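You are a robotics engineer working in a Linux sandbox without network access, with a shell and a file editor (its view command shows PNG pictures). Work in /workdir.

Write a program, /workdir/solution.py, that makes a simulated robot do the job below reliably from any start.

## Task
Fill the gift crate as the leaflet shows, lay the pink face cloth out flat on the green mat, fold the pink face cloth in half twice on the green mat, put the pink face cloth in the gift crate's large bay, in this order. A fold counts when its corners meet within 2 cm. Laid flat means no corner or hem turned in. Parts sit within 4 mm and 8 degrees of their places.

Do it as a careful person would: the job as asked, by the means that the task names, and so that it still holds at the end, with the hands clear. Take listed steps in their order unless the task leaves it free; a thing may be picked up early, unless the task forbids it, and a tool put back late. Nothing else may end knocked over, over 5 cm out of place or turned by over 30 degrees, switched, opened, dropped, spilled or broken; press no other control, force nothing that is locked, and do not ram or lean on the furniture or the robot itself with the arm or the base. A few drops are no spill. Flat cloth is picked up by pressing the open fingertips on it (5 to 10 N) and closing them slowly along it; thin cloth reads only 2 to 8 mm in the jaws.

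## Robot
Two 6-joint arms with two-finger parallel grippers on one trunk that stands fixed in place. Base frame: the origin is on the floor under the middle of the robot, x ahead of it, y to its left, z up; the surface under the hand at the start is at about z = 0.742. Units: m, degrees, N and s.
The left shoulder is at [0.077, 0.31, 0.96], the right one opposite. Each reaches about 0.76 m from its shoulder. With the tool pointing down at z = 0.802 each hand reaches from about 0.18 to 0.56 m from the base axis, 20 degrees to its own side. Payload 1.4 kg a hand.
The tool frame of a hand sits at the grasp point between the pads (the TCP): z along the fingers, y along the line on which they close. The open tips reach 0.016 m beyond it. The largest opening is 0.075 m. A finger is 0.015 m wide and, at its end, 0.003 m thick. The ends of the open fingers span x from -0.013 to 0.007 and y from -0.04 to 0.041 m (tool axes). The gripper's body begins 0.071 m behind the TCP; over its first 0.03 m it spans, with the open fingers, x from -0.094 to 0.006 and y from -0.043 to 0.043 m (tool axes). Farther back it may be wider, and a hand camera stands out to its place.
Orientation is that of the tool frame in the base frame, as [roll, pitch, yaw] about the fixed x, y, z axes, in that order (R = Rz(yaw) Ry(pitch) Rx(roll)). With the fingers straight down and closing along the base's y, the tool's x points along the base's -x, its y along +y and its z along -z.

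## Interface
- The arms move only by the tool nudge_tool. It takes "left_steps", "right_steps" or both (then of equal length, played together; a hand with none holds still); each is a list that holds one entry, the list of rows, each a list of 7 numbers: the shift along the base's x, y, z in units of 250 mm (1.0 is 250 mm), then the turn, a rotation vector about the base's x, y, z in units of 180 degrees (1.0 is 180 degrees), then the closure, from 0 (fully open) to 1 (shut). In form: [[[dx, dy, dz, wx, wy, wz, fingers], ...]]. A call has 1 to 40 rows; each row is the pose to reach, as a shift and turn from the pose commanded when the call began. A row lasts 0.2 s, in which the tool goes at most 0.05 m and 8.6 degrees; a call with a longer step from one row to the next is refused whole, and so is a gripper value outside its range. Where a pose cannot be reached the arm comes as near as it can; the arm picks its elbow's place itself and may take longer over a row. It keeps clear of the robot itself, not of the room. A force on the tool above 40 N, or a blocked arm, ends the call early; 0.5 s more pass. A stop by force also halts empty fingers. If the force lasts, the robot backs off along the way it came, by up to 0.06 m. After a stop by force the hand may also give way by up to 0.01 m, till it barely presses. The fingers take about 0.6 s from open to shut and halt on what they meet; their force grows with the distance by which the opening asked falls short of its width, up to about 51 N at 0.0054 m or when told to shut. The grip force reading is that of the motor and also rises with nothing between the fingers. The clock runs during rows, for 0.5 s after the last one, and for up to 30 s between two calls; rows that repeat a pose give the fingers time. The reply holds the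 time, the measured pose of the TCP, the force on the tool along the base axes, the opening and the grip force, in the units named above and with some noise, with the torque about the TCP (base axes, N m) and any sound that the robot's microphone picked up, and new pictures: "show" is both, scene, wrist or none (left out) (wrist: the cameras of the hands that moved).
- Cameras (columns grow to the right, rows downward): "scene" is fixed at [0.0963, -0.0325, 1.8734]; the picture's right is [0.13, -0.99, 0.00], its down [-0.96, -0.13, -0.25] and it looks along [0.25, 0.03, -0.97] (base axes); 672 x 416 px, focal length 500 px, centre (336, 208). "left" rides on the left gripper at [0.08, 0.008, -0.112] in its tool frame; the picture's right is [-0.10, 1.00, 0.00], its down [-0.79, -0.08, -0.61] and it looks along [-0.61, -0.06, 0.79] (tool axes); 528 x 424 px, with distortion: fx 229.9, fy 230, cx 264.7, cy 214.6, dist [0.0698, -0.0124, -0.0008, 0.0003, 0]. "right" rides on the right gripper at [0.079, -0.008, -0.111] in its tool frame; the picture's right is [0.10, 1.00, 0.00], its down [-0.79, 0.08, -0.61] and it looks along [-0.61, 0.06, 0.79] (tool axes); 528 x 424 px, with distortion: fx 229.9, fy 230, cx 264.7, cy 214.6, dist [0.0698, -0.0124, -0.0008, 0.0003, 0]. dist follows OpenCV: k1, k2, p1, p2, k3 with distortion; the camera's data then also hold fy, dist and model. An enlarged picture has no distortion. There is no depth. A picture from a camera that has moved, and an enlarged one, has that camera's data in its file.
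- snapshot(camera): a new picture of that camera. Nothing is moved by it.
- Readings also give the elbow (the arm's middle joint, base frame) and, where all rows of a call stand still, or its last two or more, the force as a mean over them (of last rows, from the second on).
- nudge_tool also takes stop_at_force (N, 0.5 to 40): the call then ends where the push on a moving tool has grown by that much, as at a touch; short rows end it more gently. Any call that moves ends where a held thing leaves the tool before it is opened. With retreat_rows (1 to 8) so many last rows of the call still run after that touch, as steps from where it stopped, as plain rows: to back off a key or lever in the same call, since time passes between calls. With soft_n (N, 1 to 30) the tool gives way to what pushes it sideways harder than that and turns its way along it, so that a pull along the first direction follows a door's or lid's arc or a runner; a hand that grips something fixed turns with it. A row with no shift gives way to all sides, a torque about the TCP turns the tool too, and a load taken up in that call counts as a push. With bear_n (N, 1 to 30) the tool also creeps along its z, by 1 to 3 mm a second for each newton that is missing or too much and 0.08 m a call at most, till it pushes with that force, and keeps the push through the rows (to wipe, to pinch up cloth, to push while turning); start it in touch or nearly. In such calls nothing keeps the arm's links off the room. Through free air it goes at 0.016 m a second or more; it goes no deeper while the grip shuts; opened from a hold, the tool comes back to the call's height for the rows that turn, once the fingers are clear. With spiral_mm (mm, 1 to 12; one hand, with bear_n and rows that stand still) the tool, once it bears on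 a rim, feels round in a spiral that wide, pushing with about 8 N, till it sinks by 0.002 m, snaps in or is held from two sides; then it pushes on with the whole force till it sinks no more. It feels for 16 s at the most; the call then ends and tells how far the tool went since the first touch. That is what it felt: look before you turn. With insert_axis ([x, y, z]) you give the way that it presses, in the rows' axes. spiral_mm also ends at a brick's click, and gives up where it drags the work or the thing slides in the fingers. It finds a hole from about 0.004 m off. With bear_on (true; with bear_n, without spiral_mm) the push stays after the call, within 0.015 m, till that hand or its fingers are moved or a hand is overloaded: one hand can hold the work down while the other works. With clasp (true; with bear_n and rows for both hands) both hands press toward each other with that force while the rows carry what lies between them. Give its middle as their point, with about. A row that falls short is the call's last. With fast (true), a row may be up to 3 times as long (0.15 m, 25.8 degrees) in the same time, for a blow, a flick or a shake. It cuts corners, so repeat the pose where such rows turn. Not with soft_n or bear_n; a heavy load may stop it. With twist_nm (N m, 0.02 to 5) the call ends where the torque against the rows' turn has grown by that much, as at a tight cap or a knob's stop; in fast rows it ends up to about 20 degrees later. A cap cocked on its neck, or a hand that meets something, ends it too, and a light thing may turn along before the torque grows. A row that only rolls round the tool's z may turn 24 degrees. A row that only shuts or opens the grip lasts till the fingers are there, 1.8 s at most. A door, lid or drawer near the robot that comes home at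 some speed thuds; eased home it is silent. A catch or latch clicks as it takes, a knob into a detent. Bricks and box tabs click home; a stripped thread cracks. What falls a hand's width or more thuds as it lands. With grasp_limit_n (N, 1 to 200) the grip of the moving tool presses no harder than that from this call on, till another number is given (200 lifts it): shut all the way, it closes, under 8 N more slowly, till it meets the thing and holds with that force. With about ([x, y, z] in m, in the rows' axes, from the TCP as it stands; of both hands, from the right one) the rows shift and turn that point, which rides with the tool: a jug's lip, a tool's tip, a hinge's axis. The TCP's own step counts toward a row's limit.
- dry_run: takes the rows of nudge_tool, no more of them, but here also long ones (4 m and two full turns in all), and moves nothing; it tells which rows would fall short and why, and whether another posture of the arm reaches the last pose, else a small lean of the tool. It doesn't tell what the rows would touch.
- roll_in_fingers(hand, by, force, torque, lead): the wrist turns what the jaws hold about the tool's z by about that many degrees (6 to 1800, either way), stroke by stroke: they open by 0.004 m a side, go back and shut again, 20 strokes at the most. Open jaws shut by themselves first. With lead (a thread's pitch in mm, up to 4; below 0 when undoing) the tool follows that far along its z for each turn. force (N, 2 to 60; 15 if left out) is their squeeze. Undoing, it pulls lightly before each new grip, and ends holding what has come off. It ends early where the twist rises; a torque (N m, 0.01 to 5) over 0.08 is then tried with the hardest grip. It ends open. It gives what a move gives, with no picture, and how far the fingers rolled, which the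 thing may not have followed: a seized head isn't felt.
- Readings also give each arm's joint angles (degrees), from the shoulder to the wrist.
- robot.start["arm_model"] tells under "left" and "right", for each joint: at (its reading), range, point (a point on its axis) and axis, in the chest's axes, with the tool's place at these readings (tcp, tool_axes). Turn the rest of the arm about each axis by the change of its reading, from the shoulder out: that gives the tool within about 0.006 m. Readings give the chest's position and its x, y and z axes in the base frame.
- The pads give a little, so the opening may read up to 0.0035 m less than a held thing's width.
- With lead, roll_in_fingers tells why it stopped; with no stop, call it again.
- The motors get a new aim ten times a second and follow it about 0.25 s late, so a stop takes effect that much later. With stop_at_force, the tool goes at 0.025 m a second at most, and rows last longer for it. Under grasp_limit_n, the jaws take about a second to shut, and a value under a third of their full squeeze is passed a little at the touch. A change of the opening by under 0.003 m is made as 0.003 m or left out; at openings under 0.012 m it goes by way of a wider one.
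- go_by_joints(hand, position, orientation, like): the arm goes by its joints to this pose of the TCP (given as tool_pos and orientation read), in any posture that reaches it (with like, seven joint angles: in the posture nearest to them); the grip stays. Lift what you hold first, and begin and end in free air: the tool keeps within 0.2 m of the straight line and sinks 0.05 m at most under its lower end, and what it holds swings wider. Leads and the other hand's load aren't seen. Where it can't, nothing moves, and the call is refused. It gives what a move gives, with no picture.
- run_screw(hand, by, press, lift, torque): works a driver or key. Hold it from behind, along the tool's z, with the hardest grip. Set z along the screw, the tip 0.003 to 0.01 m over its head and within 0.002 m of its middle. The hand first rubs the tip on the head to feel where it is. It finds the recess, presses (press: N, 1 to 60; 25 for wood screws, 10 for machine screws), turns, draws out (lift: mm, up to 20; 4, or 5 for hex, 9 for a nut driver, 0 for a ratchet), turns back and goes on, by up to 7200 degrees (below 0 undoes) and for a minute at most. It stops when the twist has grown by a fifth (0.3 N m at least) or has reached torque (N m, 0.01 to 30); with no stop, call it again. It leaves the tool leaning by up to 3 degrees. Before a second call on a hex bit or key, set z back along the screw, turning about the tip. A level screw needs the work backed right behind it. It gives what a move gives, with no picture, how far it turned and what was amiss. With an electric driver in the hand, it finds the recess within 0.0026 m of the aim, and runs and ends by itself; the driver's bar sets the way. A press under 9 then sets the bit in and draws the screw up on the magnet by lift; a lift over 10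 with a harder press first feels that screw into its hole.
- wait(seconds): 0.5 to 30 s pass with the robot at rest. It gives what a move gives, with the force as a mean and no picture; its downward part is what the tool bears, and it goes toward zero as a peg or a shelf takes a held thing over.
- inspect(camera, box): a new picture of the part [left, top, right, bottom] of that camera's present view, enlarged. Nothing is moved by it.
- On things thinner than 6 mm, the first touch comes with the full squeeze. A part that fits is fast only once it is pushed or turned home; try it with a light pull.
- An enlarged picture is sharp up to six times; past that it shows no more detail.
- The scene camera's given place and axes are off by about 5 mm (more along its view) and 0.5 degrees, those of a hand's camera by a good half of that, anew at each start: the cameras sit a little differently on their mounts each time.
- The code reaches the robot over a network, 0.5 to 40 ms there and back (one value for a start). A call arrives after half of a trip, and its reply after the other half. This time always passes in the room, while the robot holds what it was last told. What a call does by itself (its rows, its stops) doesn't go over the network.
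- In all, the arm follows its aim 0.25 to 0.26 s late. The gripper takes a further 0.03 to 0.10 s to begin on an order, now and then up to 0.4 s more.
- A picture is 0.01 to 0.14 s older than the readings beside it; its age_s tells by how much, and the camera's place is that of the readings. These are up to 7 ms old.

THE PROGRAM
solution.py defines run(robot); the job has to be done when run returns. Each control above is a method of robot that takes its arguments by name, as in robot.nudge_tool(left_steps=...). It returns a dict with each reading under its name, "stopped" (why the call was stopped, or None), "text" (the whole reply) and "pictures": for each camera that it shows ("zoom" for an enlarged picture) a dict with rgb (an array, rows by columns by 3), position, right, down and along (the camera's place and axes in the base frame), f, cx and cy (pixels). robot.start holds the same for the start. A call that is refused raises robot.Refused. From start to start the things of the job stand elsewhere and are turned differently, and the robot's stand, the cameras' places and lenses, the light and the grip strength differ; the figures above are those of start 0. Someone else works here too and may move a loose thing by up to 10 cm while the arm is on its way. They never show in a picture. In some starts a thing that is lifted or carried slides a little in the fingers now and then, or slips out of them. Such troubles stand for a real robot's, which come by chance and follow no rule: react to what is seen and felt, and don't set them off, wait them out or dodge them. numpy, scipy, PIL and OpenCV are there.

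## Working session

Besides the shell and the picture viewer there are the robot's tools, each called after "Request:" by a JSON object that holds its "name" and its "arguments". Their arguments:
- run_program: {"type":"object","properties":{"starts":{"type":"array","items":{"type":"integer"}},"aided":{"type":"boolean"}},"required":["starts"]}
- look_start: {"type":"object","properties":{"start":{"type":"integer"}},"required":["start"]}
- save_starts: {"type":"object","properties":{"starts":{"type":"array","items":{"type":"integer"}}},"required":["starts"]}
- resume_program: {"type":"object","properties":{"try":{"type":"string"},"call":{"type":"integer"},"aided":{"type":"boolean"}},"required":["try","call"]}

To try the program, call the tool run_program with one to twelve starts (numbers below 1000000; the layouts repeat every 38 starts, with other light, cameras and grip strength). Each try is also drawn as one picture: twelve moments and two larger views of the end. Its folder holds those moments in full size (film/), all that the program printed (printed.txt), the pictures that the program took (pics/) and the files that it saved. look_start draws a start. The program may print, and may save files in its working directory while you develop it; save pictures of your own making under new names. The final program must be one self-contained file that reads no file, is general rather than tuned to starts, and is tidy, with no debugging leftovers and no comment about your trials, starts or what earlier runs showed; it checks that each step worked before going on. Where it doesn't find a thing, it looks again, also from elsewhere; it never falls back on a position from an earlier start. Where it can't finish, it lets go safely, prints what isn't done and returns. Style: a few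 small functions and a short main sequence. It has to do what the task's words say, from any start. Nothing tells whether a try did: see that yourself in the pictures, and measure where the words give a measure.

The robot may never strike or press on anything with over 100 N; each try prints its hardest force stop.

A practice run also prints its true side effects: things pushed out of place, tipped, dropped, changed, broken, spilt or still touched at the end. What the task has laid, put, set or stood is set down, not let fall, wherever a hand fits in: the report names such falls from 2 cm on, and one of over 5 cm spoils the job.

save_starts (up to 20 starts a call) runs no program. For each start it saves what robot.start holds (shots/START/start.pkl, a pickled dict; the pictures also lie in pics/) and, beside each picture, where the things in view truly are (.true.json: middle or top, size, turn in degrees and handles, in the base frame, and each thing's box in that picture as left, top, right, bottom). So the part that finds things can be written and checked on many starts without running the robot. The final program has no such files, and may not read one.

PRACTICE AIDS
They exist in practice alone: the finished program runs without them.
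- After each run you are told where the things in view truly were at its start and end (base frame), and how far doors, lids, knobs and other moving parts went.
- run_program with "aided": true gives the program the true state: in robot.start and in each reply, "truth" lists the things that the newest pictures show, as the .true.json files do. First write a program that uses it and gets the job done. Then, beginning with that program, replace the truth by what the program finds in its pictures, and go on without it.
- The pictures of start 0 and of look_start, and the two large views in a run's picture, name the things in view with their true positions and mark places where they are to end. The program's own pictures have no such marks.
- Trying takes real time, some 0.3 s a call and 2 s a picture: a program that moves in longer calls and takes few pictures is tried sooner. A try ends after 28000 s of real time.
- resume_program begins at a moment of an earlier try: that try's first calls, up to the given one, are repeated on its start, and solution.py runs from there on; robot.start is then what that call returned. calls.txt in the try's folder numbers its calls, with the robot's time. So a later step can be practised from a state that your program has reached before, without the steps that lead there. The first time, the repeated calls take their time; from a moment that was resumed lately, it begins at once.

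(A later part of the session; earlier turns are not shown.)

```bash
cd /workdir && cat src/a_geometry.py src/b_view.py src/c_arm.py
```

```text
"""Fill the gift crate, then spread the face cloth, fold it twice and lay it in the crate's large bay."""
import itertools
from dataclasses import dataclass, field, replace

import cv2
import numpy as np
from scipy import ndimage
from scipy.optimize import least_squares
from scipy.spatial.transform import Rotation

TABLE_Z, MAT_Z = 0.740, 0.742
MAT_SIZE = np.array([0.38, 0.41])
UP = np.array([0.0, 0.0, 1.0])
TIP = 0.016  # from the grasp point to the fingertips
OPEN = 0.075


class Trouble(Exception):
    """A step cannot be finished."""


# ---------------------------------------------------------------- geometry

def rot(vector):
    return cv2.Rodrigues(np.asarray(vector, float))[0]


def rotvec(matrix):
    return Rotation.from_matrix(matrix).as_rotvec()


def spin(degrees):
    return rot(np.radians(degrees) * UP)


def unit(v):
    return v / (np.linalg.norm(v, axis=-1, keepdims=True) + 1e-12)


def length(v):
    return np.linalg.norm(v, axis=-1)


def wrap(degrees, period=360.0):
    return (degrees + period / 2) % period - period / 2


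def bearing(v):
    return np.degrees(np.arctan2(v[1], v[0]))


def heading(degrees):
    return np.array([np.cos(np.radians(degrees)), np.sin(np.radians(degrees))])


def level(axes):
    return spin(bearing(axes[:, 0]))


def at(xy, z):
    """Points of the plane at height z."""
    xy = np.asarray(xy, float)[..., :2]
    return np.concatenate([xy, np.broadcast_to(z, xy.shape[:-1])[..., None]], -1)


def fingers_down(yaw, lean=0.0):
    """Tool axes with the jaws level, the camera behind as seen along yaw, and the fingers leaning ahead."""
    return spin(yaw) @ rot([0, -np.radians(lean), 0]) @ np.diag([-1.0, 1.0, -1.0])


def rectangle(size, centre=(0, 0), yaw=0.0):
    """Corners, counterclockwise."""
    return np.array([[-1, -1], [1, -1], [1, 1], [-1, 1]]) * np.asarray(size) / 2 @ spin(yaw)[:2, :2].T + centre


def polyline(corners, count, closed=True):
    """Points along the sides of a polygon, each with its direction: an array (n, 2, 3)."""
    ends = np.roll(corners, -1, 0) if closed else corners[1:]
    steps = (np.arange(count)[:, None] + 1) / (count + 1)
    return np.concatenate([np.stack([a + steps * (b - a), np.tile(unit(b - a), (count, 1))], 1)
                           for a, b in zip(corners, ends)])


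def ring(centre, radius, count, first=0.0, last=360.0):
    """Points of a level circle, counterclockwise, each with its direction."""
    a = np.radians(first + (last - first) * (np.arange(count) + 0.5) / count)
    out = np.stack([np.cos(a), np.sin(a), 0 * a], 1)
    return np.stack([centre + radius * out, np.cross(UP, out)], 1)


def placed(edges, position, axes):
    moved = edges @ axes.T
    moved[:, 0] += position
    return moved


# ---------------------------------------------------------------- pictures

@dataclass
class View:
    """A picture without distortion, its camera's pose, the colour of the table, and a mask of what is hidden."""
    rgb: np.ndarray
    position: np.ndarray
    axes: np.ndarray
    f: float
    centre: np.ndarray
    white: np.ndarray = None
    hidden: np.ndarray = None

    def project(self, points):
        local = (np.asarray(points) - self.position) @ self.axes
        return self.centre + self.f * local[..., :2] / np.maximum(local[..., 2:], 1e-3)

    def rays(self, pixels):
        return at((np.asarray(pixels) - self.centre) / self.f, 1.0) @ self.axes.T

    def on_plane(self, pixels, z):
        rays = self.rays(pixels)
        return self.position + rays * (z - self.position[2]) / np.minimum(rays[..., 2:], -1e-3)

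    def sample(self, image, pixels):
        """The image's values at these pixels, of any shape."""
        flat = np.clip(pixels.reshape(-1, 2), -9, 9999).astype(np.float32)
        rows = np.resize(flat, (-(-len(flat) // 512), 512, 2))
        values = cv2.remap(image, rows, None, cv2.INTER_LINEAR, borderMode=cv2.BORDER_REPLICATE)
        return values.reshape(-1, *image.shape[2:])[:len(flat)].reshape(*pixels.shape[:-1], *image.shape[2:])

    def shows(self, pixels):
        inside = ((pixels > 1) & (pixels < np.array(self.rgb.shape[1::-1]) - 2)).all(-1)
        return inside & (self.sample(self.hidden, pixels) == 0)

    def tint(self, rgb):
        """Log red/green, log blue/green and log brightness, all relative to the table."""
        return log_colour(rgb) - self.white

    def shifted(self, twist, pivot):
        turn = rot(twist[3:])
        return replace(self, position=pivot + twist[:3] + turn @ (self.position - pivot), axes=turn @ self.axes)

    def covered(self, pieces, margin):
        """A mask of what these convex bodies cover, grown by margin pixels."""
        mask = np.zeros(self.rgb.shape[:2], np.uint8)
        for piece in pieces:
            if ((piece - self.position) @ self.axes[:, 2]).max() > 0:
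                cv2.fillConvexPoly(mask, cv2.convexHull(np.int32(self.project(piece).clip(-9000, 9000).round())), 1)
        return cv2.dilate(mask, disc(margin))

    def without(self, pieces):
        return replace(self, hidden=self.hidden | self.covered(pieces, self.f / 100))


def disc(radius):
    return cv2.getStructuringElement(cv2.MORPH_ELLIPSE, (2 * int(radius) + 1,) * 2)


def log_colour(rgb):
    r, g, b = np.moveaxis(np.log(np.maximum(rgb, 0) + 4), -1, 0)
    return np.stack([r - g, b - g, g], -1)


def table_white(rgb, last):
    """The colour of the table: the bright, nearly grey part of a picture. Without one, the last known tint."""
    colour = log_colour(rgb[::4, ::4]).reshape(-1, 3)
    reach = 0.2 if last is None else 0.09
    tint = np.array([0.05, -0.11]) if last is None else last[:2]
    grey = colour[(length(colour[:, :2] - tint) < reach) & (colour[:, 2] > np.percentile(colour[:, 2], 60))
                  & (colour[:, 2] > 4.4) & (colour[:, 2] < 5.5)]
    if len(grey) > 0.04 * len(colour):
        return np.median(grey, 0)
    return np.r_[tint, 5.0 if last is None else last[2]]


def ramp(value, zero, one):
    return np.clip((value - zero) / (one - zero), 0, 1)


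def has_hue(c, low, high):
    """How surely a tint is coloured, with a hue in this range: 0 is yellowish green, 90 is red, -135 is blue."""
    hue = np.degrees(np.arctan2(c[..., 0], -c[..., 1]))
    return ramp(length(c[..., :2]), 0.1, 0.18) * ramp(hue, low - 3, low + 3) * ramp(hue, high + 3, high - 3)


def is_green(c):
    return ramp(c[..., 0], -0.1, -0.2) * ramp(c[..., 1], 0.12, 0.04)


def is_pink(c):
    return has_hue(c, 76, 125)


def is_yellow(c):
    return has_hue(c, -2, 21)


def is_wood(c):
    return has_hue(c, 20, 40)


def is_brown(c):
    return has_hue(c, 35, 68) * ramp(c[..., 2], -0.25, -0.45)


def is_blue(c):
    return has_hue(c, -170, -112)


def is_black(c):
    return ramp(length(c[..., :2]), 0.3, 0.2) * ramp(c[..., 2], -0.7, -1.0)


def is_table(c):
    return ramp(length(c[..., :2]), 0.16, 0.1) * ramp(c[..., 2], -0.9, -0.6)


def is_ground(c):
    return np.maximum(is_table(c), is_green(c))


@dataclass
class Fit:
    """Parameters that lay an outline on a picture's edges."""
    x: np.ndarray
    information: np.ndarray
    seen: np.ndarray
    met: np.ndarray
    score: float

    @property
    def share(self):
        return self.met.sum() / max(self.seen.sum(), 1)


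def edge_profiles(view, pixels, normals, reach, judge):
    """How much each place along each normal looks like the wanted edge: (n, 2 * reach + 1)."""
    steps = np.arange(-reach - 4, reach + 5)
    line = pixels[:, None] + steps[:, None] * normals[:, None]
    side = normals[:, None, ::-1] * [1, -1]
    rgb = np.mean([view.sample(view.rgb, line + k * side) for k in (-2, -1, 0, 1, 2)], 0)
    rgb = ndimage.gaussian_filter1d(rgb, 0.7, axis=1)
    inside, outside = rgb[:, :-8], rgb[:, 8:]
    slope = length(rgb[:, 5:-3] - rgb[:, 3:-5]) / length(inside + outside + 20)
    visible = view.shows(line)
    visible = visible[:, :-8] & visible[:, 8:]
    return slope * judge(view.tint(inside), view.tint(outside)) * visible, visible[:, reach]


def fit_outline(view, outline, doubt, judge, contrast=0.03):
    """Lay outline(x) on the picture's edges, for x of about zero with the covariance doubt.

    outline(x) gives pairs of pixels, a point and its neighbour along the edge, with the inside to the left.
    judge(inside, outside) weighs an edge by the colours on its sides.
    """
    root, size = np.linalg.cholesky(doubt), len(doubt)
    inverse = np.linalg.inv(root)

    def linearise(z):
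        pairs = outline(root @ z)
        normals = outward_normals(pairs)
        slopes = [((outline(root @ (z + 0.01 * e))[:, 0] - pairs[:, 0]) * normals).sum(1) * 100 for e in np.eye(size)]
        return pairs[:, 0], normals, np.array(slopes).T

    def refined(z):
        for reach in (6, 4, 3):
            pixels, normals, slopes = linearise(z)
            strength, seen = edge_profiles(view, pixels, normals, reach, judge)
            peak = (strength * (1 - 0.4 * np.linspace(-1, 1, 2 * reach + 1) ** 2))[:, 1:-1].argmax(1) + 1
            before, best, after = (strength[np.arange(len(peak)), peak + k] for k in (-1, 0, 1))
            offset = peak - reach + np.clip((after - before) / (4 * best - 2 * (after + before) + 1e-9), -1, 1)
            trust = ramp(best, 0.4 * contrast, contrast) * (best >= 0.9 * np.maximum(before, after))
            step = np.zeros(size)
            for _ in range(6):
                miss = offset - slopes @ step
                weight = trust / (1 + (miss / (reach / 4)) ** 2) ** 2
                information = slopes.T @ (weight[:, None] * slopes) / 2
                step = np.linalg.solve(information + np.eye(size), slopes.T @ (weight * offset) / 2 - z)
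            z = z + step
        score = (trust / (1 + miss ** 2)).sum() / max(seen.sum(), 1) - 0.003 * z @ z
        return Fit(root @ z, inverse.T @ information @ inverse, seen, seen & (trust > 0.5) & (abs(miss) < 1.5), score)

    pixels, normals, slopes = linearise(np.zeros(size))
    usable = view.shows(pixels)
    if not usable.any():
        return Fit(np.zeros(size), np.zeros((size, size)), usable, usable, 0.0)
    reach = int(np.clip(3 * np.percentile(length(slopes[usable]), 80), 6, 90))
    strength = np.tanh(edge_profiles(view, pixels, normals, reach, judge)[0] / (2 * contrast))
    starts = [np.zeros(size)] + [search_profiles(strength, slopes, spread) for spread in (0.7, 1.3)]
    return max(map(refined, starts), key=lambda fit: fit.score * fit.seen.sum() ** 0.5)


def search_profiles(strength, slopes, spread):
    """The parameters (in standard deviations) under which most points lie on edges, by a narrowing random search."""
    random = np.random.default_rng(0)
    count, size = slopes.shape
    reach = strength.shape[1] // 2
    live = strength.max(1) > 0.2
    if live.sum() < 3:
        return np.zeros(size)
    every = 1 + live.sum() // 200
    strength, slopes = strength[live][::every], slopes[live][::every]
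    tries = random.normal(size=(3000, size)) * spread
    for blur in np.geomspace(max(reach * spread / 8, 1.2), 0.8, 8):
        wide = ndimage.gaussian_filter1d(ndimage.maximum_filter1d(strength, 2 * int(blur) + 1), blur / 2)
        wide[:, [0, -1]] = 0
        index = np.clip(np.rint(tries @ slopes.T).astype(int) + reach, 0, 2 * reach)
        score = wide[np.arange(len(wide)), index].sum(1) - 0.004 * len(wide) * (tries ** 2).sum(1)
        best = tries[np.argsort(-score)[:100]]
        jitter = np.linalg.inv(np.eye(size) * 4 + slopes.T @ slopes / len(slopes) * size / blur ** 2)
        tries = np.concatenate([best, np.repeat(best, 14, 0) + random.multivariate_normal(np.zeros(size), jitter, 1400)])
    return best[0]


def pixel_pairs(view, edges):
    return view.project(np.stack([edges[:, 0], edges[:, 0] + 0.001 * edges[:, 1]], 1))


def outward_normals(pairs):
    return unit(pairs[:, 1] - pairs[:, 0])[:, ::-1] * [-1, 1]


# ---------------------------------------------------------------- arms

JOINTS = [0, 1, 3, 4, 5, 6]  # the third reading belongs to no joint
UPPER_ARM, FOREARM, WRIST, HAND, HAND_OFFSET, ELBOW_STRAIGHT = 0.2638, 0.2522, 0.0743, 0.165, 0.0441, 13.6
CAMERA = np.array([0.08, 0.0, -0.112])
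FINGER_EDGE = np.array([[0.0056, 0.0080, -0.012], [0.0056, 0.0055, 0.002], [0.0056, 0.0030, 0.016],
                        [0.0056, 0.0006, 0.016], [-0.0018, -0.0002, 0.016], [-0.022, 0.0007, 0.0]])
FINGER_BASE = np.array([[0.0056, 0.024, -0.05], [0.0056, 0.027, -0.065], [0.0056, 0.0, -0.065], [-0.08, 0.0, -0.05]])
PALM = np.array(list(itertools.product((-0.094, 0.006), (-0.048, 0.048), (-0.06, -0.15))))


def both_fingers(points, gap):
    one = points + [0, gap / 2, 0]
    return one, one * [1, -1, 1]


def hand_points(position, turn, opening=OPEN):
    """Points on a hand at this pose, and how far the hand reaches round each."""
    corners = np.r_[FINGER_EDGE[[4, 2, 0]], FINGER_BASE[[1, 3]], FINGER_EDGE[5:]]
    finger = np.r_[corners, polyline(corners, 3)[:, 0]]
    points = np.r_[np.linspace(CAMERA, [0.115, 0, -0.16], 3), np.linspace([-0.044, 0, -0.11], [-0.044, 0, -0.24], 3),
                   np.concatenate(both_fingers(finger, opening)), [[0.042, 0, -0.07]],
                   PALM[::2], polyline(PALM[[0, 4, 6, 2]], 4)[:, 0]]
    return position + points @ turn.T, np.r_[[0.022] * 3, [0.04] * 3, np.zeros(len(points) - 6)]


class Arm:
    """Kinematics and the latest readings of one arm."""

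    def __init__(self, name, start):
        model, chest = start["arm_model"][name], np.array(start["chest position"])
        self.name, self.side = name, 1 if name == "left" else -1
        self.zero, self.limits = np.array(model["at"]), np.array(model["range"])
        self.points, self.axes = np.array(model["point"]) + chest, np.array(model["axis"], float)
        self.home = np.array(model["tcp"]) + chest, np.array(model["tool_axes"]).T
        self.base = at(self.points[0], self.points[1, 2])
        self.opening = OPEN
        self.finger_fits = [(np.zeros(3), np.eye(3) / 0.003 ** 2)]
        self.read(start)
        camera = start["pictures"][name]
        self.mount = (self.turn.T @ (camera["position"] - self.position),
                      self.turn.T @ np.stack([camera["right"], camera["down"], camera["along"]], 1))

    def read(self, reply):
        self.position = np.array(reply[self.name + "_tool_pos"])
        self.turn = Rotation.from_euler("xyz", reply[self.name + "_orientation"], degrees=True).as_matrix()
        self.joints = np.array(reply[self.name + "_joint angles"])
        self.gap = reply[self.name + "_finger_gap"]
        self.force = np.array(reply.get(self.name + "_mean force", reply[self.name + "_ft_force"]))

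    @property
    def finger_offset(self):
        """Where the fingers are seen by the hand's camera, against where they should be (tool axes)."""
        return np.linalg.solve(sum(w for _, w in self.finger_fits), sum(w @ x for x, w in self.finger_fits))

    def forward(self, joints):
        """The tool's position and axes, and a point and the axis of each joint."""
        turn, shift, lines = np.eye(3), np.zeros(3), []
        for i in JOINTS:
            lines.append((turn @ self.points[i] + shift, turn @ self.axes[i]))
            step = rot(self.axes[i] * np.radians(joints[i] - self.zero[i]))
            turn, shift = turn @ step, shift + turn @ (self.points[i] - step @ self.points[i])
        return turn @ self.home[0] + shift, turn @ self.home[1], lines

    def inverse(self, position, turn):
        """Joint angles for a pose; beyond reach the elbow's angle falls below straight."""
        along = turn[:, 2]
        wrist = position - HAND * along - HAND_OFFSET * turn[:, 0] - self.base
        out = unit(at(wrist, 0.0))
        pitch = np.arctan2(along @ out, along[2]) % (2 * np.pi)
        r, h = wrist @ out - 0.02 - WRIST * np.sin(pitch), wrist[2] - WRIST * np.cos(pitch)
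        cosine = np.clip((r * r + h * h - UPPER_ARM ** 2 - FOREARM ** 2) / (2 * UPPER_ARM * FOREARM), -1, None)
        bend = np.arccos(min(cosine, 1))
        shoulder = np.degrees(np.arctan2(r, h) - np.arctan2(FOREARM * np.sin(bend), UPPER_ARM + FOREARM * np.cos(bend)))
        elbow = np.degrees(bend) + ELBOW_STRAIGHT - 60 * max(cosine - 1, 0)
        yaw_axis = np.cos(pitch) * out - np.sin(pitch) * UP
        roll = np.degrees(np.arctan2(np.cross(yaw_axis, turn[:, 0]) @ along, yaw_axis @ turn[:, 0]))
        swing = np.degrees(np.arcsin(np.clip(along @ np.cross(UP, out), -1, 1)))
        return np.array([-self.side * bearing(out), shoulder, 0, elbow, np.degrees(pitch) - shoulder - elbow,
                         90 + self.side * swing, -self.side * roll])

    def slack(self, position, turn):
        """Degrees left to the nearest joint limit or to a stretched elbow; below zero the pose is out of reach."""
        joints = self.inverse(position, turn)
        room = np.minimum(joints - self.limits[:, 0], self.limits[:, 1] - joints)[JOINTS]
        return min(room.min(), (joints[3] - ELBOW_STRAIGHT - 6) / 2)

    def within_reach(self, position, turn):
        """This pose, or where it is too far, the same place of the fingertips with the tool leaning outward."""
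        tips, axis = position + TIP * turn[:, 2], np.cross(unit(at(position - self.base, 0.0)), UP)
        for tilt in np.radians(np.arange(0, 40, 0.5)):
            leaning = rot(tilt * axis) @ turn
            joints = self.inverse(tips - TIP * leaning[:, 2], leaning)
            if joints[3] > ELBOW_STRAIGHT + 7 and joints[4] < self.limits[4, 1] - 1.5:
                return tips - TIP * leaning[:, 2], leaning
        return position, turn

    def outward(self, xy):
        return bearing(np.asarray(xy)[:2] - self.base[:2])

    def distance(self, xy):
        return length(np.asarray(xy)[:2] - self.base[:2])


def twist_columns(lines, pivot):
    return np.array([np.r_[np.cross(axis, pivot - point), axis] for point, axis in lines]).T


@dataclass
class Stance:
    """How the unknown errors move one camera in one posture. Twists are a shift of the pivot and a turn."""
    camera: str
    joints: np.ndarray
    shared: np.ndarray
    own: np.ndarray
    play: np.ndarray

    @staticmethod
    def of(camera, pivot, arm=None, joints=np.zeros(7)):
        slide = np.eye(6)[:, :2] * 0.012
        shared = np.c_[slide, twist_columns([([0.4, 0, MAT_Z], UP)], pivot) * 0.02]
        if arm is None:
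            return Stance(camera, joints, shared, np.diag([0.006] * 3 + [0.009] * 3), np.diag([1e-4] * 6))
        _, turn, lines = arm.forward(joints)
        jacobian = twist_columns(lines, pivot)
        mount = np.kron(np.diag([0.007, 0.03]), turn)
        return Stance(camera, joints, shared, np.c_[mount, jacobian * 0.025, np.eye(6)[:, :3] * 0.003],
                      jacobian * np.radians([0.35, 0.35, 0.45, 0.6, 0.7, 0.9]))

    def covariance(self, other):
        common = self.shared @ other.shared.T
        if self.camera != other.camera:
            return common
        apart = length(self.joints - other.joints)
        alike = 1.5 * np.exp(-0.5 * (apart / 60) ** 2) + 0.25 * np.exp(-apart / 6)
        return common + self.own @ other.own.T + alike * self.play @ other.play.T


class Calibration:
    """Learns from pictures of known things how far the cameras are from where they are read (a Gaussian process)."""

    def __init__(self):
        self.records, self.gram, self.weights = [], np.zeros((0, 0)), np.zeros(0)

    def cross(self, stance):
        blocks = [stance.covariance(old) @ root.T for old, root, _ in self.records]
        return np.concatenate(blocks, 1) if blocks else np.zeros((6, 0))

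    def twist(self, stance):
        return self.cross(stance) @ self.weights

    def doubt(self, stance):
        cross = self.cross(stance)
        known = cross @ np.linalg.solve(self.gram, cross.T)
        return stance.covariance(stance) - known + 0.06 * stance.play @ stance.play.T + 1e-8 * np.eye(6)

    def learn(self, stance, correction, information):
        """Take in a fit that corrected twist(stance), made with doubt(stance) as its prior."""
        values, vectors = np.linalg.eigh(information)
        root = (vectors * np.sqrt(np.maximum(values, 1.0))).T
        measured = root @ self.twist(stance) + root @ correction + np.linalg.solve(
            root.T, np.linalg.solve(self.doubt(stance), correction))
        cross = root @ self.cross(stance)
        own = root @ (stance.covariance(stance) + 0.03 * stance.play @ stance.play.T) @ root.T + np.eye(6)
        self.gram = np.block([[self.gram, cross.T], [cross, own]])
        self.records.append((stance, root, measured))
        self.weights = np.linalg.solve(self.gram, np.concatenate([m for _, _, m in self.records]))
```

```bash
cd /workdir && cat src/d_rig.py
```

```text
# ---------------------------------------------------------------- moving and looking

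SAFE_Z = 0.835  # above everything that stands on the table within reach


@dataclass
class Goal:
    """A pose of a tool and an opening of its fingers; what is left out stays as it is."""
    position: np.ndarray = None
    turn: np.ndarray = None
    opening: float = None


def lowest(position, turn):
    """Height of the lowest point of a hand."""
    points, radii = hand_points(position, turn)
    return (points[:, 2] - radii).min()


def off_stand(position, turn, opening=OPEN):
    """How far a hand at this read pose keeps from the plate that the arms stand on."""
    points, radii = hand_points(position, turn, opening)
    beyond = np.stack([points[:, 0] - 0.162, abs(points[:, 1]) - 0.45, points[:, 2] - 0.855], 1)
    return (length(np.maximum(beyond, 0)) + np.minimum(beyond.max(1), 0) - radii).min()


def in_steps(paths, shift_limit, turn_limit):
    """Paths of poses and openings, by hand, cut into steps that are no longer than this and keep time."""
    rows = {arm: path[:1] for arm, path in paths.items()}
    for stops in list(zip(*paths.values()))[1:]:
        legs = {arm: (rows[arm][-1], stop[0] - rows[arm][-1][0], rotvec(stop[1] @ rows[arm][-1][1].T), stop[2])
                for arm, stop in zip(paths, stops)}
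        count = int(np.ceil(max(max(length(shift) / shift_limit, length(turn) / turn_limit, 1e-3)
                                for _, shift, turn, _ in legs.values())))
        for arm, ((position, axes, opening), shift, turn, wanted) in legs.items():
            rows[arm] += [(position + t * shift, rot(t * turn) @ axes, opening + t * (wanted - opening))
                          for t in np.arange(1, count + 1) / count]
    return rows


def mat_edge(inside, outside):
    return is_green(inside) * is_table(outside)


def finger_edge(inside, _outside):
    return ramp(length(inside[..., :2] - [-0.03, 0.1]), 0.25, 0.15) * ramp(inside[..., 2], -0.4, -0.7)


class Rig:
    """The robot, moved and seen in true coordinates."""

    def __init__(self, robot):
        self.robot = robot
        self.left, self.right = self.arms = [Arm(name, robot.start) for name in ("left", "right")]
        self.frames = {name: [0, 0, *picture["rgb"].shape[1::-1]] for name, picture in robot.start["pictures"].items()}
        self.whites, self.wide = {}, {}
        self.calibration = Calibration()
        self.mat, self.mat_yaw = None, 0.0

    def other(self, arm):
        return self.right if arm is self.left else self.left

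    def call(self, control, **arguments):
        reply = getattr(self.robot, control)(**arguments)
        for arm in self.arms:
            arm.read(reply)
        return reply

    def corrected(self, arm, position, turn, joints):
        twist = self.calibration.twist(Stance.of(arm.name, position, arm, joints))
        true_turn = rot(twist[3:]) @ turn
        return position + twist[:3] + true_turn @ arm.finger_offset, true_turn

    def pose(self, arm):
        """The true position and axes of a tool."""
        return self.corrected(arm, arm.position, arm.turn, arm.joints)

    def reading(self, arm, position, turn):
        """The pose that is read when the tool truly has this one."""
        read, read_turn = position, turn
        for _ in range(2):
            true, true_turn = self.corrected(arm, read, read_turn, arm.inverse(read, read_turn))
            read, read_turn = read + position - true, turn @ true_turn.T @ read_turn
        return read, read_turn

    def slack(self, arm, position, turn):
        return arm.slack(*self.reading(arm, position, turn))

    def play(self, rows, **options):
        """Send rows of read poses and openings, by hand. Returns why the motion stopped early, or None."""
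        origins, count = {arm: (arm.position, arm.turn) for arm in rows}, max(map(len, rows.values()))
        for first in range(0, count, 40):
            steps = {}
            for arm, path in rows.items():
                (position, turn), part = origins[arm], (path + path[-1:] * (count - len(path)))[first:first + 40]
                steps[arm.name + "_steps"] = [[[*((p - position) / 0.25).tolist(), *(rotvec(t @ turn.T) / np.pi).tolist(),
                                                float(np.clip(1 - o / OPEN, 0, 1))] for p, t, o in part]]
                origins[arm], arm.opening = part[-1][:2], part[-1][2]
            stopped = self.call("nudge_tool", **steps, **options)["stopped"]
            if stopped:
                return stopped
        return None

    def through(self, paths, speed=0.2, rest=0, **options):
        """Move in straight lines through read poses and openings, all hands in step, at up to speed (m/s)."""
        rows = in_steps({arm: [(arm.position, arm.turn, arm.opening), *path] for arm, path in paths.items()},
                        0.2 * speed, min(0.13, speed))
        rows = in_steps({arm: path[:1] + [(*arm.within_reach(p, t), o) for p, t, o in path[1:]]
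                         for arm, path in rows.items()}, 0.048, 0.145)
        stopped = self.play({arm: path[1:] + path[-1:] * rest for arm, path in rows.items()}, **options)
        if not stopped and any(length(arm.position - path[-1][0]) > 0.025 for arm, path in rows.items()):
            return "the hand did not get there"
        return stopped

    def move(self, goals, speed=0.2, **options):
        """Move in straight lines through each hand's list of goals."""
        paths = {}
        for arm, wanted in goals.items():
            (position, turn), opening, paths[arm] = self.pose(arm), arm.opening, []
            for goal in wanted:
                position = position if goal.position is None else np.asarray(goal.position, float)
                turn = turn if goal.turn is None else goal.turn
                opening = opening if goal.opening is None else goal.opening
                paths[arm].append((*self.reading(arm, position, turn), opening))
        return self.through(paths, speed, **options)

    def go(self, arm, position=None, turn=None, opening=None, speed=0.2, **options):
        return self.move({arm: [Goal(position, turn, opening)]}, speed, **options)

    def shift(self, arm, by, speed=0.1, **options):
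        return self.through({arm: [(arm.position + by, arm.turn, arm.opening)]}, speed, **options)

    def settle(self, goals, within=0.0015, speed=0.1, **options):
        """Go to a pose with each hand, and again while friction leaves one short of it."""
        for _ in range(3):
            stopped = self.move({arm: [goal] for arm, goal in goals.items()}, speed, **options)
            if stopped or all(length(self.pose(arm)[0] - goal.position) < within for arm, goal in goals.items()):
                return stopped
        return None

    def fingers(self, arm, opening, rows=2, **options):
        steps = [(arm.position, arm.turn, arm.opening + (opening - arm.opening) * (i + 1) / rows) for i in range(rows)]
        return self.play({arm: steps + steps[-1:]}, **options)

    def off_leaflets(self, points):
        """How far these points keep from where leaflets may lean behind the mat."""
        return 0.195 + 0.35 * (points[..., 2] - TABLE_Z) - (points[..., :2] - self.mat) @ heading(self.mat_yaw)

    def in_the_clear(self, arm, position, turn, floor):
        """A read pose raised above floor, and the same drawn back from the leaflets."""
        raised = position + UP * max(floor - lowest(position, turn), 0)
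        for _ in range(15):
            raised = raised + UP * 0.01 * (off_stand(raised, turn) < 0.012)
        points, radii = hand_points(raised, turn)
        back = 0 if self.mat is None else max((radii - self.off_leaflets(points)).max(), 0)
        return raised, raised - back * at(heading(arm.outward(position)), 0)

    def travel(self, arm, position, turn, opening=None, floor=SAFE_Z, speed=0.22):
        """Go by the joints, with the hand above floor and clear of the leaflets between the two ends."""
        opening = arm.opening if opening is None else opening
        end = self.reading(arm, np.asarray(position, float), turn)
        out, back = self.in_the_clear(arm, arm.position, arm.turn, floor), self.in_the_clear(arm, *end, floor)
        first, last = arm.inverse(out[1], arm.turn), arm.inverse(back[1], end[1])
        path = [(p, arm.turn, arm.opening) for p in out]
        for t in np.linspace(0, 1, int(abs(last - first).max() / 14) + 2)[1:-1]:
            p, axes, _ = arm.forward(first + t * (last - first))
            path.append((self.in_the_clear(arm, p, axes, floor)[1], axes, opening))
        path += [(p, end[1], opening) for p in (back[1], back[0], end[0])]
        before = [arm.position] + [p for p, _, _ in path]
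        path = [stop for stop, p in zip(path[:-1], before) if length(stop[0] - p) > 0.003] + path[-1:]
        return self.through({arm: path}, speed)

    def park(self, arm):
        """Take a hand out of the other's way."""
        position, turn = arm.base + [0.17, arm.side * 0.24, 0.02], fingers_down(arm.side * 55)
        if length(arm.position - position) > 0.04:
            self.travel(arm, position, turn, OPEN, floor=0.9)

    def picture(self, camera, box):
        """A picture with the camera's pose as it is read."""
        data = self.robot.inspect(camera=camera, box=[int(round(b)) for b in box])["pictures"]["zoom"]
        view = View(data["rgb"].astype(np.float32), np.array(data["position"]),
                    np.stack([data["right"], data["down"], data["along"]], 1), data["f"],
                    np.array([data["cx"], data["cy"]]), hidden=np.zeros(data["rgb"].shape[:2], np.uint8))
        if box == self.frames[camera]:
            self.whites[camera] = table_white(view.rgb, self.whites.get(camera))
            self.wide[camera] = view.f, view.centre
        view.white = self.whites[camera]
        return view

    def look(self, camera, at_points=None):
        """A view by a camera, the whole or enlarged on some points, with its pose refined on the mat's edges."""
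        arm = next((arm for arm in self.arms if arm.name == camera), None)
        if arm is not None:
            self.call("wait", seconds=0.5)
        pivot = arm.position if arm else np.array([0.1, 0.0, 1.8])
        stance = Stance.of(camera, pivot, arm, arm.joints) if arm else Stance.of(camera, pivot)
        view = self.picture(camera, self.frames[camera] if at_points is None else self.box(camera, at_points))
        if arm is not None:
            view = self.without_hand(arm, view)
        if self.mat is not None:
            edges, twist = polyline(at(self.mat_corners(), MAT_Z), 70), self.calibration.twist(stance)
            fit = fit_outline(view.shifted(twist, pivot), lambda x: pixel_pairs(view.shifted(twist + x, pivot), edges),
                              self.calibration.doubt(stance), mat_edge)
            if fit.met.sum() >= 15 and fit.share > 0.25:
                self.calibration.learn(stance, fit.x, fit.information)
        return view.shifted(self.calibration.twist(stance), pivot)

    def box(self, camera, points):
        """The part of a camera's picture in which these points lie."""
        arm = next((arm for arm in self.arms if arm.name == camera), None)
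        if arm is None:
            position, axes = self.scene_pose
        else:
            position, turn = self.pose(arm)
            position = position + turn @ (arm.mount[0] - arm.finger_offset)
            axes = turn @ arm.mount[1]
        pixels = View(None, position, axes, *self.wide[camera]).project(points)
        size = np.array(self.frames[camera][2:])
        half = np.minimum((np.ptp(pixels, axis=0) / 2 + 6).clip(size / 12), size / 2)
        middle = np.clip((pixels.max(0) + pixels.min(0)) / 2, half, size - half)
        return [*(middle - half), *(middle + half)]

    def without_hand(self, arm, view):
        """Mask the hand in its own camera's picture, and measure where the open fingers are."""
        if len(arm.finger_fits) < 5 and arm.gap > OPEN - 0.001:
            one, two = both_fingers(FINGER_EDGE, OPEN)
            edges = np.r_[polyline(one, 7, False), polyline(two[::-1], 7, False)]
            fit = fit_outline(view, lambda x: pixel_pairs(view, placed(edges, arm.position + arm.turn @ x, arm.turn)),
                              np.eye(3) * 0.003 ** 2, finger_edge)
            if fit.met.sum() > 0.6 * len(edges):
                arm.finger_fits.append((fit.x, fit.information))
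        pieces = (*both_fingers(np.r_[FINGER_EDGE, FINGER_BASE], arm.gap), PALM)
        return view.without([arm.position + (piece + arm.finger_offset) @ arm.turn.T for piece in pieces])

    def mat_corners(self):
        return rectangle(MAT_SIZE, self.mat, self.mat_yaw)

    def off_mat(self, points):
        """How far these points lie outside the mat."""
        return (abs((points[..., :2] - self.mat) @ spin(self.mat_yaw)[:2, :2]) - MAT_SIZE / 2).max(-1)

    def on_mat(self, x, y):
        """A place given from the mat's middle along its sides."""
        return self.mat + spin(self.mat_yaw)[:2, :2] @ [x, y]


def grid(centre, half, step):
    """Points of a level square grid: rows go along y and columns along x."""
    ticks = np.arange(-half, half + step / 2, step)
    return np.stack(np.meshgrid(ticks, ticks), -1) + centre[:2]


def from_above(view, points, z):
    """The tints that a view shows at points of a level plane, and whether it shows them."""
    pixels = view.project(at(points, z))
    return view.tint(view.sample(view.rgb, pixels)), view.shows(pixels)


def best_match(evidence, points, size, yaws, border=0.0, is_round=False):
    """Where a rectangle or a disc best covers the evidence on a grid, with none in its border: score, place, yaw."""
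    step, found = points[0, 1, 0] - points[0, 0, 0], []
    around = grid(np.zeros(2), step * np.ceil((length(size) / 2 + border) / step), step)
    for yaw in yaws:
        beyond = length(around) - size[0] / 2 if is_round else (abs(around @ spin(yaw)[:2, :2]) - np.divide(size, 2)).max(-1)
        inside, outside = ramp(beyond, step / 2, -step / 2), (beyond > border / 3) & (beyond < border)
        kernel = np.float32(inside / inside.sum() - outside / max(outside.sum(), 1))
        score = cv2.GaussianBlur(cv2.filter2D(np.float32(evidence), -1, kernel), (0, 0), 0.7)
        found.append((score.max() - 1e-5 * abs(yaw), np.unravel_index(score.argmax(), score.shape), yaw))
    score, cell, yaw = max(found)
    return score, points[cell], yaw


def find_mat(rig):
    """Find the green mat, by the fixed camera and the hands' cameras."""
    points = grid(np.array([0.45, 0.0]), 0.7, 0.005)
    for attempt in range(3):
        evidence = 0
        for camera, trust in (("scene", 1.0), ("left", 0.2), ("right", 0.2)):
            view = rig.look(camera)
            colours, seen = from_above(view, points, MAT_Z)
            evidence += trust * seen * (is_green(colours) - is_table(colours))
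            if camera == "scene":
                rig.scene_pose = view.position, view.axes
        score, place, yaw = best_match(evidence, points, MAT_SIZE, np.arange(-30, 30.1, 1.5))
        if score > (0.45 if attempt == 0 else 0.2):
            rig.mat, rig.mat_yaw = place, yaw
            return
        for arm in rig.arms:
            rig.travel(arm, arm.base + [0.22, arm.side * (0.2 - 0.3 * attempt), 0.03],
                       fingers_down(arm.side * 15 * (1 - 3 * attempt)))
    raise Trouble("the green mat was not found")


def clear_of_room(rig, position, turn):
    """Whether a hand keeps above the things on the table, and off the robot's stand and the leaflets."""
    points, radii = hand_points(position, turn)
    return (lowest(position, turn) > SAFE_Z and off_stand(position, turn) > 0.025 and points[:, 0].min() > 0.1
            and (rig.off_leaflets(points) > radii).all())


def viewpoints(rig, arm, points, distances=(0.26, 0.32, 0.38, 0.44, 0.5, 0.56), along=-UP):
    """Poses from which a hand's camera shows these points past its fingers, best first, each with its yaw."""
    middle, found = points.mean(0), []
    for yaw, lean, distance in itertools.product(arm.outward(middle) + np.arange(-105, 106, 15), (-12, 0, 12, 24, 36), distances):
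        turn = fingers_down(yaw, lean)
        axes = turn @ arm.mount[1]
        sight = axes @ unit(np.array([0, -0.46, 1]))
        eye = middle - distance * sight
        position = eye - turn @ arm.mount[0]
        if arm.slack(position, turn) < 7 or not clear_of_room(rig, position, turn):
            continue
        local = (points - eye) @ axes
        u, v = local[:, :2].T / local[:, 2]
        margin = np.minimum(np.minimum(1.05 - abs(u), v + 0.88), np.clip(0.8 * (abs(u) - 0.35), 0, 0.5) - 0.12 - v)
        over_stand = points[:, 0] + (eye[0] - points[:, 0]) * (0.89 - points[:, 2]) / (eye[2] - points[:, 2]) - 0.17
        missed = np.minimum(np.minimum(margin, 3 * over_stand), 0).mean()
        effort = abs(arm.inverse(position, turn) - arm.joints).max() / 400
        found.append((30 * missed - distance + sight @ along - effort, yaw, position, turn))
    return [pose[1:] for pose in sorted(found, key=lambda pose: -pose[0])]


def tour(rig, arm, points, count, apart=40, **options):
    """Take a hand's camera to places, some degrees apart, from which it sees these points."""
    used = []
    for yaw, position, turn in viewpoints(rig, arm, points, **options):
        if len(used) < count and all(abs(wrap(yaw - old)) >= apart for old in used):
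            used.append(yaw)
            rig.travel(arm, position, turn)
            yield
```

```bash
cd /workdir && cat src/e_things.py src/f_bench.py
```

```text
# ---------------------------------------------------------------- the crate and its contents

CRATE_SIZE, CRATE_WALL, RIM_Z, INSERT_Z, BAY_Z = np.array([0.29, 0.2]), 0.0057, 0.772, 0.7665, 0.745
BAY, INSERT_EDGE, POCKET, POCKET_SIZE = np.array([0.044, 0.0]), -0.0505, np.array([-0.0947, 0.0465]), (0.0584, 0.0868)
SMALL_HOLE, LARGE_HOLE, SEAT_Z = np.array([-0.0947, -0.0198]), np.array([-0.0947, -0.0668]), 0.758


def block(size, low, high, centre=(0, 0)):
    return np.concatenate([at(rectangle(size, centre), z) for z in (low, high)])


def bevelled(size, low, high, centre=(0, 0), bevel=0.0011):
    cuts = (((2, 0), 1), ((0, 2), 1), ((2, 2), 0))
    return np.concatenate([block(size - bevel * np.array(cut), low + bevel * k, high - bevel * k, centre) for cut, k in cuts])


def lathe(*profile):
    """A round body from pairs of radius and height."""
    return np.concatenate([ring(z * UP, r, 48)[:, 0] for r, z in profile])


def contours(view, pieces):
    """The outline of each convex piece, as points with directions, and which of them lie on that of the whole."""
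    edges, step = [], max(np.ptp(view.project(np.concatenate(pieces)), axis=0).max() / 45, 1.5)
    for piece in pieces:
        corners = piece[cv2.convexHull(np.float32(view.project(piece)), returnPoints=False, clockwise=True)[:, 0]]
        sides = np.roll(corners, -1, 0) - corners
        starts = np.r_[0, np.cumsum(length(view.project(corners + sides) - view.project(corners)))]
        side, part = np.divmod(np.interp(np.arange(step / 2, starts[-1], step), starts, np.arange(len(starts))), 1)
        side = side.astype(int)
        edges.append(np.stack([corners[side] + part[:, None] * sides[side], unit(sides[side])], 1))
    edges = np.concatenate(edges)
    pairs = pixel_pairs(view, edges)
    return edges, view.sample(view.covered(pieces, 0), pairs[:, 0] + 2 * outward_normals(pairs)) == 0


@dataclass(eq=False)
class Part:
    """A thing for the crate: its shape, its colours by height, the height to grip it, its place, and its foot's pose."""
    name: str
    size: tuple
    shape: list
    colours: list
    grip: float
    place: np.ndarray
    lid: tuple = None  # radius and height of a lid's lower rim
    position: np.ndarray = None
    axes: np.ndarray = field(default_factory=lambda: np.eye(3))

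    @property
    def is_round(self):
        return self.size[0] == self.size[1]

    @property
    def pieces(self):
        return [piece @ self.axes.T + self.position for piece in self.shape]

    def colour(self, tint):
        return np.max([colour(tint) for colour, _ in self.colours], 0)

    def edge(self, inside, outside):
        darker = ramp(inside[..., 2] - outside[..., 2], 0.0, 0.3)
        return (0.5 + 0.5 * self.colour(inside)) * (1 - (0.9 - 0.6 * darker) * self.colour(outside))

    def outline(self, view, above=-1.0):
        """Its edges in a view, leaving out its foot up to a height; from near by, also the ridges on its top."""
        edges, outer = contours(view, self.pieces)
        height, eye = (edges[:, 0] - self.position) @ self.axes[:, 2], view.position - self.position
        ridges = (height > self.size[2] - 0.0015) & (eye @ self.axes[:, 2] > max(0.5 * length(eye), 0.05)) & (
            view.f / length(eye) > 1000)
        edges, eye = edges[(outer | ridges) & (height > above)], eye @ self.axes
        if self.lid and length(eye[:2]) > 0.035:
            rim = ring(self.lid[1] * UP, self.lid[0], 24, bearing(eye) - 55, bearing(eye) + 55) * [[1], [-1]]
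            edges = np.r_[edges, placed(rim, self.position, self.axes)]
        return edges

    def distance(self, points):
        """How far these points are from the body; below zero inside it."""
        local = (points - self.position) @ self.axes
        side = length(local[..., :2]) - self.size[0] / 2 if self.is_round else (
            abs(local[..., :2]) - np.divide(self.size[:2], 2)).max(-1)
        return np.maximum(side, local[..., 2] - self.size[2])


def leaflet_parts():
    """The parts in the leaflet's order."""
    dish = [bevelled((0.0558, 0.085), 0, 0.017)] + [bevelled((0.056, 0.0079), 0.015, 0.023, (0, 0.01286 * i)) for i in range(-3, 4)]
    soap = [lathe((0.0247, 0), (0.0255, 0.001), (0.026, 0.0025), (0.026, 0.0215), (0.0255, 0.023), (0.0247, 0.024))]
    vial = [lathe((0.011, 0), (0.0119, 0.001), (0.0119, 0.048), (0.007, 0.056)),
            lathe((0.0086, 0.055), (0.0086, 0.0715), (0.008, 0.072))]
    jar = [lathe((0.0202, 0), (0.021, 0.001), (0.021, 0.046), (0.0204, 0.047), (0.0204, 0.0645), (0.019, 0.066))]
    return [Part("soap dish", (0.056, 0.085, 0.023), dish, [(is_brown, (0.01, 0.02))], 0.0165, at(POCKET, SEAT_Z)),
            Part("round soap", (0.052, 0.052, 0.024), soap, [(is_yellow, (0.008, 0.02))], 0.014, at(POCKET, SEAT_Z + 0.023)),
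            Part("bath oil vial", (0.024, 0.024, 0.072), vial, [(is_brown, (0.006, 0.025, 0.045)), (is_black, (0.064,))],
                 0.036, at(SMALL_HOLE, SEAT_Z)),
            Part("salt jar", (0.042, 0.042, 0.066), jar, [(is_blue, (0.005, 0.015, 0.025, 0.035))], 0.04,
                 at(LARGE_HOLE, SEAT_Z), lid=(0.0206, 0.0523))]


def coloured(views, points, colours, foot=MAT_Z):
    """The share of the views in which these colours show at their heights above each point."""
    sights = [(colour, *from_above(view, points, foot + height))
              for view in views for colour, heights in colours for height in heights]
    return (sum(seen * colour(tints) for colour, tints, seen in sights)
            / (sum(seen for _, _, seen in sights) + 0.2 * len(sights)))


def fit_body(view, edges, position, axes, spread, judge):
    """Lay a body's edges on a view. spread: its doubt along and about its own axes (m, degrees). Gives pose and fit."""
    def moved(x):
        return position + axes @ x[:3], axes @ rot(x[3:])

    local = placed(edges, -position @ axes, axes.T)
    fit = fit_outline(view, lambda x: pixel_pairs(view, placed(local, *moved(x))),
                      np.diag(np.r_[spread[:3], np.radians(spread[3:])] ** 2), judge)
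    return *moved(fit.x), fit


def fit_part(view, part, spread, above=-1.0):
    """A part as it lies on its outline in a view, leaving out its foot up to a height, and the fit."""
    for scale in (1.0, 0.4):
        position, axes, fit = fit_body(view, part.outline(view, above), part.position, part.axes,
                                       scale * np.array(spread), part.edge)
        part = replace(part, position=position, axes=axes)
    return part, fit


def is_shown(view, part, fit):
    """Whether a fitted part has both its outline and its colour in a view."""
    pixels = view.project(part.position + np.mgrid[-3:4, -3:4, 0:8].reshape(3, -1).T * part.size / [9, 9, 7] @ part.axes.T)
    own = part.colour(view.tint(view.sample(view.rgb, pixels)))[view.shows(pixels)]
    return fit.seen.mean() > 0.3 and fit.share > 0.5 and len(own) > 40 and (own.mean() > 0.1 or fit.share > 0.75)


def spot(part, views, around, radius):
    """Find a standing part by its colours and its outline. Returns whether it was found."""
    points = grid(around, radius, 0.004)
    evidence = coloured(views, points, part.colours)
    for _ in range(3):
        score, place, yaw = best_match(evidence, points, part.size[:2], [0] if part.is_round else np.arange(-90, 90, 7.5),
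                                       0.016, part.is_round)
        guess = replace(part, position=at(place, TABLE_Z + 0.001), axes=spin(yaw))
        fits = [(view, *fit_part(view, guess, (0.007, 0.007, 0.001, 0.3, 0.3, 6))) for view in views]
        shown = [(fit.met.mean(), found) for view, found, fit in fits if is_shown(view, found, fit)]
        if score > 0.12 and len(shown) >= 0.5 * max(sum(fit.seen.mean() > 0.7 for _, _, fit in fits), 1):
            part.position = np.median([found.position for _, found in shown], 0)
            part.axes = max(shown, key=lambda pair: pair[0])[1].axes
            return True
        evidence[length(points - place) < 0.03] = 0
    return False


def crate_edge(inside, outside):
    """The crate's top faces are lighter than its walls."""
    return is_wood(inside) * np.maximum(ramp(inside[..., 2] - outside[..., 2], 0.0, 0.1), 1 - is_wood(outside))


@dataclass
class Crate:
    """The crate's pose. Heights in its own frame are those above the floor of the room."""
    position: np.ndarray
    axes: np.ndarray

    def place(self, points):
        return self.position + (points - RIM_Z * UP) @ self.axes.T

    @property
    def pieces(self):
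        return [self.place(block(CRATE_SIZE, TABLE_Z, RIM_Z))]

    def edges(self, view):
        """The edges that a view can show, each with its lighter face to the left."""
        def facing(edges):
            """Those whose wall, to their left, is turned to the camera."""
            return edges[(np.cross(UP, edges[:, 1]) * unit(eye - edges[:, 0])).sum(1) > 0.12]

        def hollow(z):
            return np.r_[polyline(at(rectangle(POCKET_SIZE, POCKET), z), 24), ring(at(SMALL_HOLE, z), 0.0129, 28),
                         ring(at(LARGE_HOLE, z), 0.0221, 44)]

        eye, inner, turned = (view.position - self.place(np.zeros(3))) @ self.axes, CRATE_SIZE - 2 * CRATE_WALL, [[1], [-1]]
        rims = hollow(INSERT_Z) * turned
        rims[96:, 0, 2] -= 0.0013
        within = np.r_[rims, facing(hollow(SEAT_Z)),
                       polyline(at([[INSERT_EDGE, -0.09], [INSERT_EDGE, 0.09]], INSERT_Z), 40, False)]
        at_rim = within[:, 0] + (eye - within[:, 0]) * (RIM_Z - within[:, 0, 2:]) / (eye[2] - within[:, 0, 2:])
        edges = np.r_[within[(abs(at_rim[:, :2]) < inner / 2 - 0.002).all(1)],
                      polyline(at(rectangle(CRATE_SIZE), RIM_Z), 40), polyline(at(rectangle(inner)[::-1], RIM_Z), 40),
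                      facing(polyline(at(rectangle(CRATE_SIZE), TABLE_Z), 40) * turned) * turned]
        return placed(edges, self.place(np.zeros(3)), self.axes)

    def fitted(self, view, spread):
        """The crate as it lies on a view's edges, and the fit."""
        position, axes, fit = fit_body(view, self.edges(view), self.position, self.axes, spread, crate_edge)
        return Crate(position, axes), fit


def spot_crate(views, around, radius):
    """Find the crate by its colour and its edges, or give None."""
    points = grid(around, radius, 0.006)
    evidence = coloured(views, points, [(lambda tint: is_wood(tint) - is_ground(tint), (0.025,))])
    _, place, yaw = best_match(np.clip(2 * evidence, -1, 1), points, CRATE_SIZE, np.arange(-90, 90, 2.5), 0.02)
    fits = [Crate(at(place, RIM_Z), spin(yaw + half)).fitted(view, (0.01, 0.01, 0.001, 0.3, 0.3, 2.5))
            for half in (0, 180) for view in views]
    crate, fit = max(fits, key=lambda found: found[1].met.sum())
    return crate if fit.met.sum() > 60 and fit.share > 0.5 else None


# ---------------------------------------------------------------- what is known of the table

STANDING = np.array([0.007, 0.007, 0.0015, 0.7, 0.7, 5])  # doubts about a pose: m along and degrees about its axes
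LOOSE, FIXED = np.array([0.003, 0.003, 0.003, 3, 3, 3]), np.array([0.0002, 0.0002, 0.0002, 0.1, 0.1, 0.1])


class Bench:
    """The crate, the parts, and the free room that the latest pictures show between other things."""

    def __init__(self, rig):
        self.rig, self.parts, self.crate = rig, leaflet_parts(), None
        self.seated, self.maps = [], []

    def others(self, part):
        return [other for other in self.parts if other is not part and other.position is not None]

    def apart_from(self, view, part):
        """A view without the other parts that may hide this one."""
        far = np.inf if part is None or part.position is None else length(part.position - view.position) + 0.03
        return view.without([piece for other in self.others(part) for piece in other.pieces
                             if length(other.position - view.position) < far and not (
                                 other in self.seated and part is not None and part.place[2] > other.place[2])])

    def note_room(self, view):
        """Keep how far each pixel is from anything that is neither table, mat, hand nor part."""
        view = self.apart_from(view, None)
        ground = np.uint8(is_ground(view.tint(cv2.GaussianBlur(view.rgb, (0, 0), 1.0))) > 0.3)
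        ground = cv2.morphologyEx(ground | view.hidden, cv2.MORPH_OPEN, disc(view.f / 60))
        self.maps = self.maps[-9:] + [(replace(view, rgb=ground), cv2.distanceTransform(ground, cv2.DIST_L2, 3))]

    def room(self, points, part):
        """How far these points are at least from everything but this part."""
        seen = np.full(points.shape[:-1], -1.0)
        for view, distances in self.maps:
            pixels, depth = view.project(points), (points - view.position) @ view.axes[:, 2]
            seen = np.where(view.shows(pixels), np.maximum(seen, view.sample(distances, pixels) * depth / view.f), seen)
        high = np.minimum(points[..., 2] - SAFE_Z + 0.01, self.rig.off_leaflets(points))
        over_crate = (abs((points - self.crate.position) @ self.crate.axes)[..., :2] < CRATE_SIZE / 2 + 0.02).all(-1)
        room = np.where(over_crate, 3 * (points[..., 2] - INSERT_Z + 0.006), np.maximum(np.where(seen < 0, 0.012, seen), high))
        return np.min([room] + [other.distance(points) for other in self.others(part)], 0)

    def survey(self, wanted, attempt=0):
        """Look round for these parts, by the fixed camera and the left hand, then also by the right hand."""
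        rig, views = self.rig, []
        lane = at([rig.on_mat(x, y) for x in (-0.15, 0.05, 0.3) for y in (0.15, 0.36)] + [rig.on_mat(-0.1, 0)], MAT_Z)
        middle = at([rig.on_mat(x, y) for x in (-0.17, 0.15) for y in (0.15, -0.2, -0.42)], MAT_Z)
        for arm, points, count in ((rig.left, lane, 4), (rig.right, middle, 3)):
            rig.park(rig.other(arm))
            views += [rig.look(arm.name) for _ in tour(rig, arm, points, count, apart=35 + 10 * attempt)]
        views.append(rig.look("scene", np.r_[lane, middle]))
        for part in wanted:
            part.position = None
        for part in wanted:
            spot(part, [self.apart_from(view, part) for view in views], rig.on_mat(0.05, 0.05), 0.48)
        self.crate = spot_crate([self.apart_from(view, None) for view in views[-4:]], rig.on_mat(0, -0.2), 0.5) or self.crate
        for view in views:
            self.note_room(view)

    def refit(self, view, part, spread=STANDING):
        """Correct a part's pose by a view. Returns whether it is there."""
        view = self.apart_from(view, part)
        found, fit = fit_part(view, part, spread)
        part.fit = fit
        if is_shown(view, found, fit):
            part.position, part.axes = found.position, found.axes
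            return True
        return False

    def has_left(self, view, part, spread):
        """Whether a part's outline, its foot aside, lies clearly better elsewhere than within this doubt."""
        view, foot = self.apart_from(view, part), 0.011 * (part.place[2] < INSERT_Z)
        (here, near), (there, free) = (fit_part(view, part, doubt, foot) for doubt in (spread, LOOSE))
        part.fit = near
        note(self.rig, f'  left? {near.score:.2f} {free.score:.2f} {mm(there.position - here.position)} {np.degrees(rotvec(there.axes @ here.axes.T)).round(1)}', view, here)
        return near.share < 0.4 or (free.score > near.score + 0.15 and length(there.position - here.position) > 0.0012)

    def refit_crate(self, view, shift=0.004):
        """Correct the crate's pose by a view, and with it that of the parts in it. Returns whether it is there."""
        guess = Crate(self.crate.position, level(self.crate.axes))
        crate, fit = guess.fitted(self.apart_from(view, None), (shift, shift, 0.002, 0.7, 0.7, 300 * shift))
        self.fit = fit
        if fit.met.sum() < 50 or fit.share < 0.6:
            return False
        self.crate = crate
        for part in self.seated:
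            part.position, part.axes = crate.place(part.place), crate.axes
        return True
```

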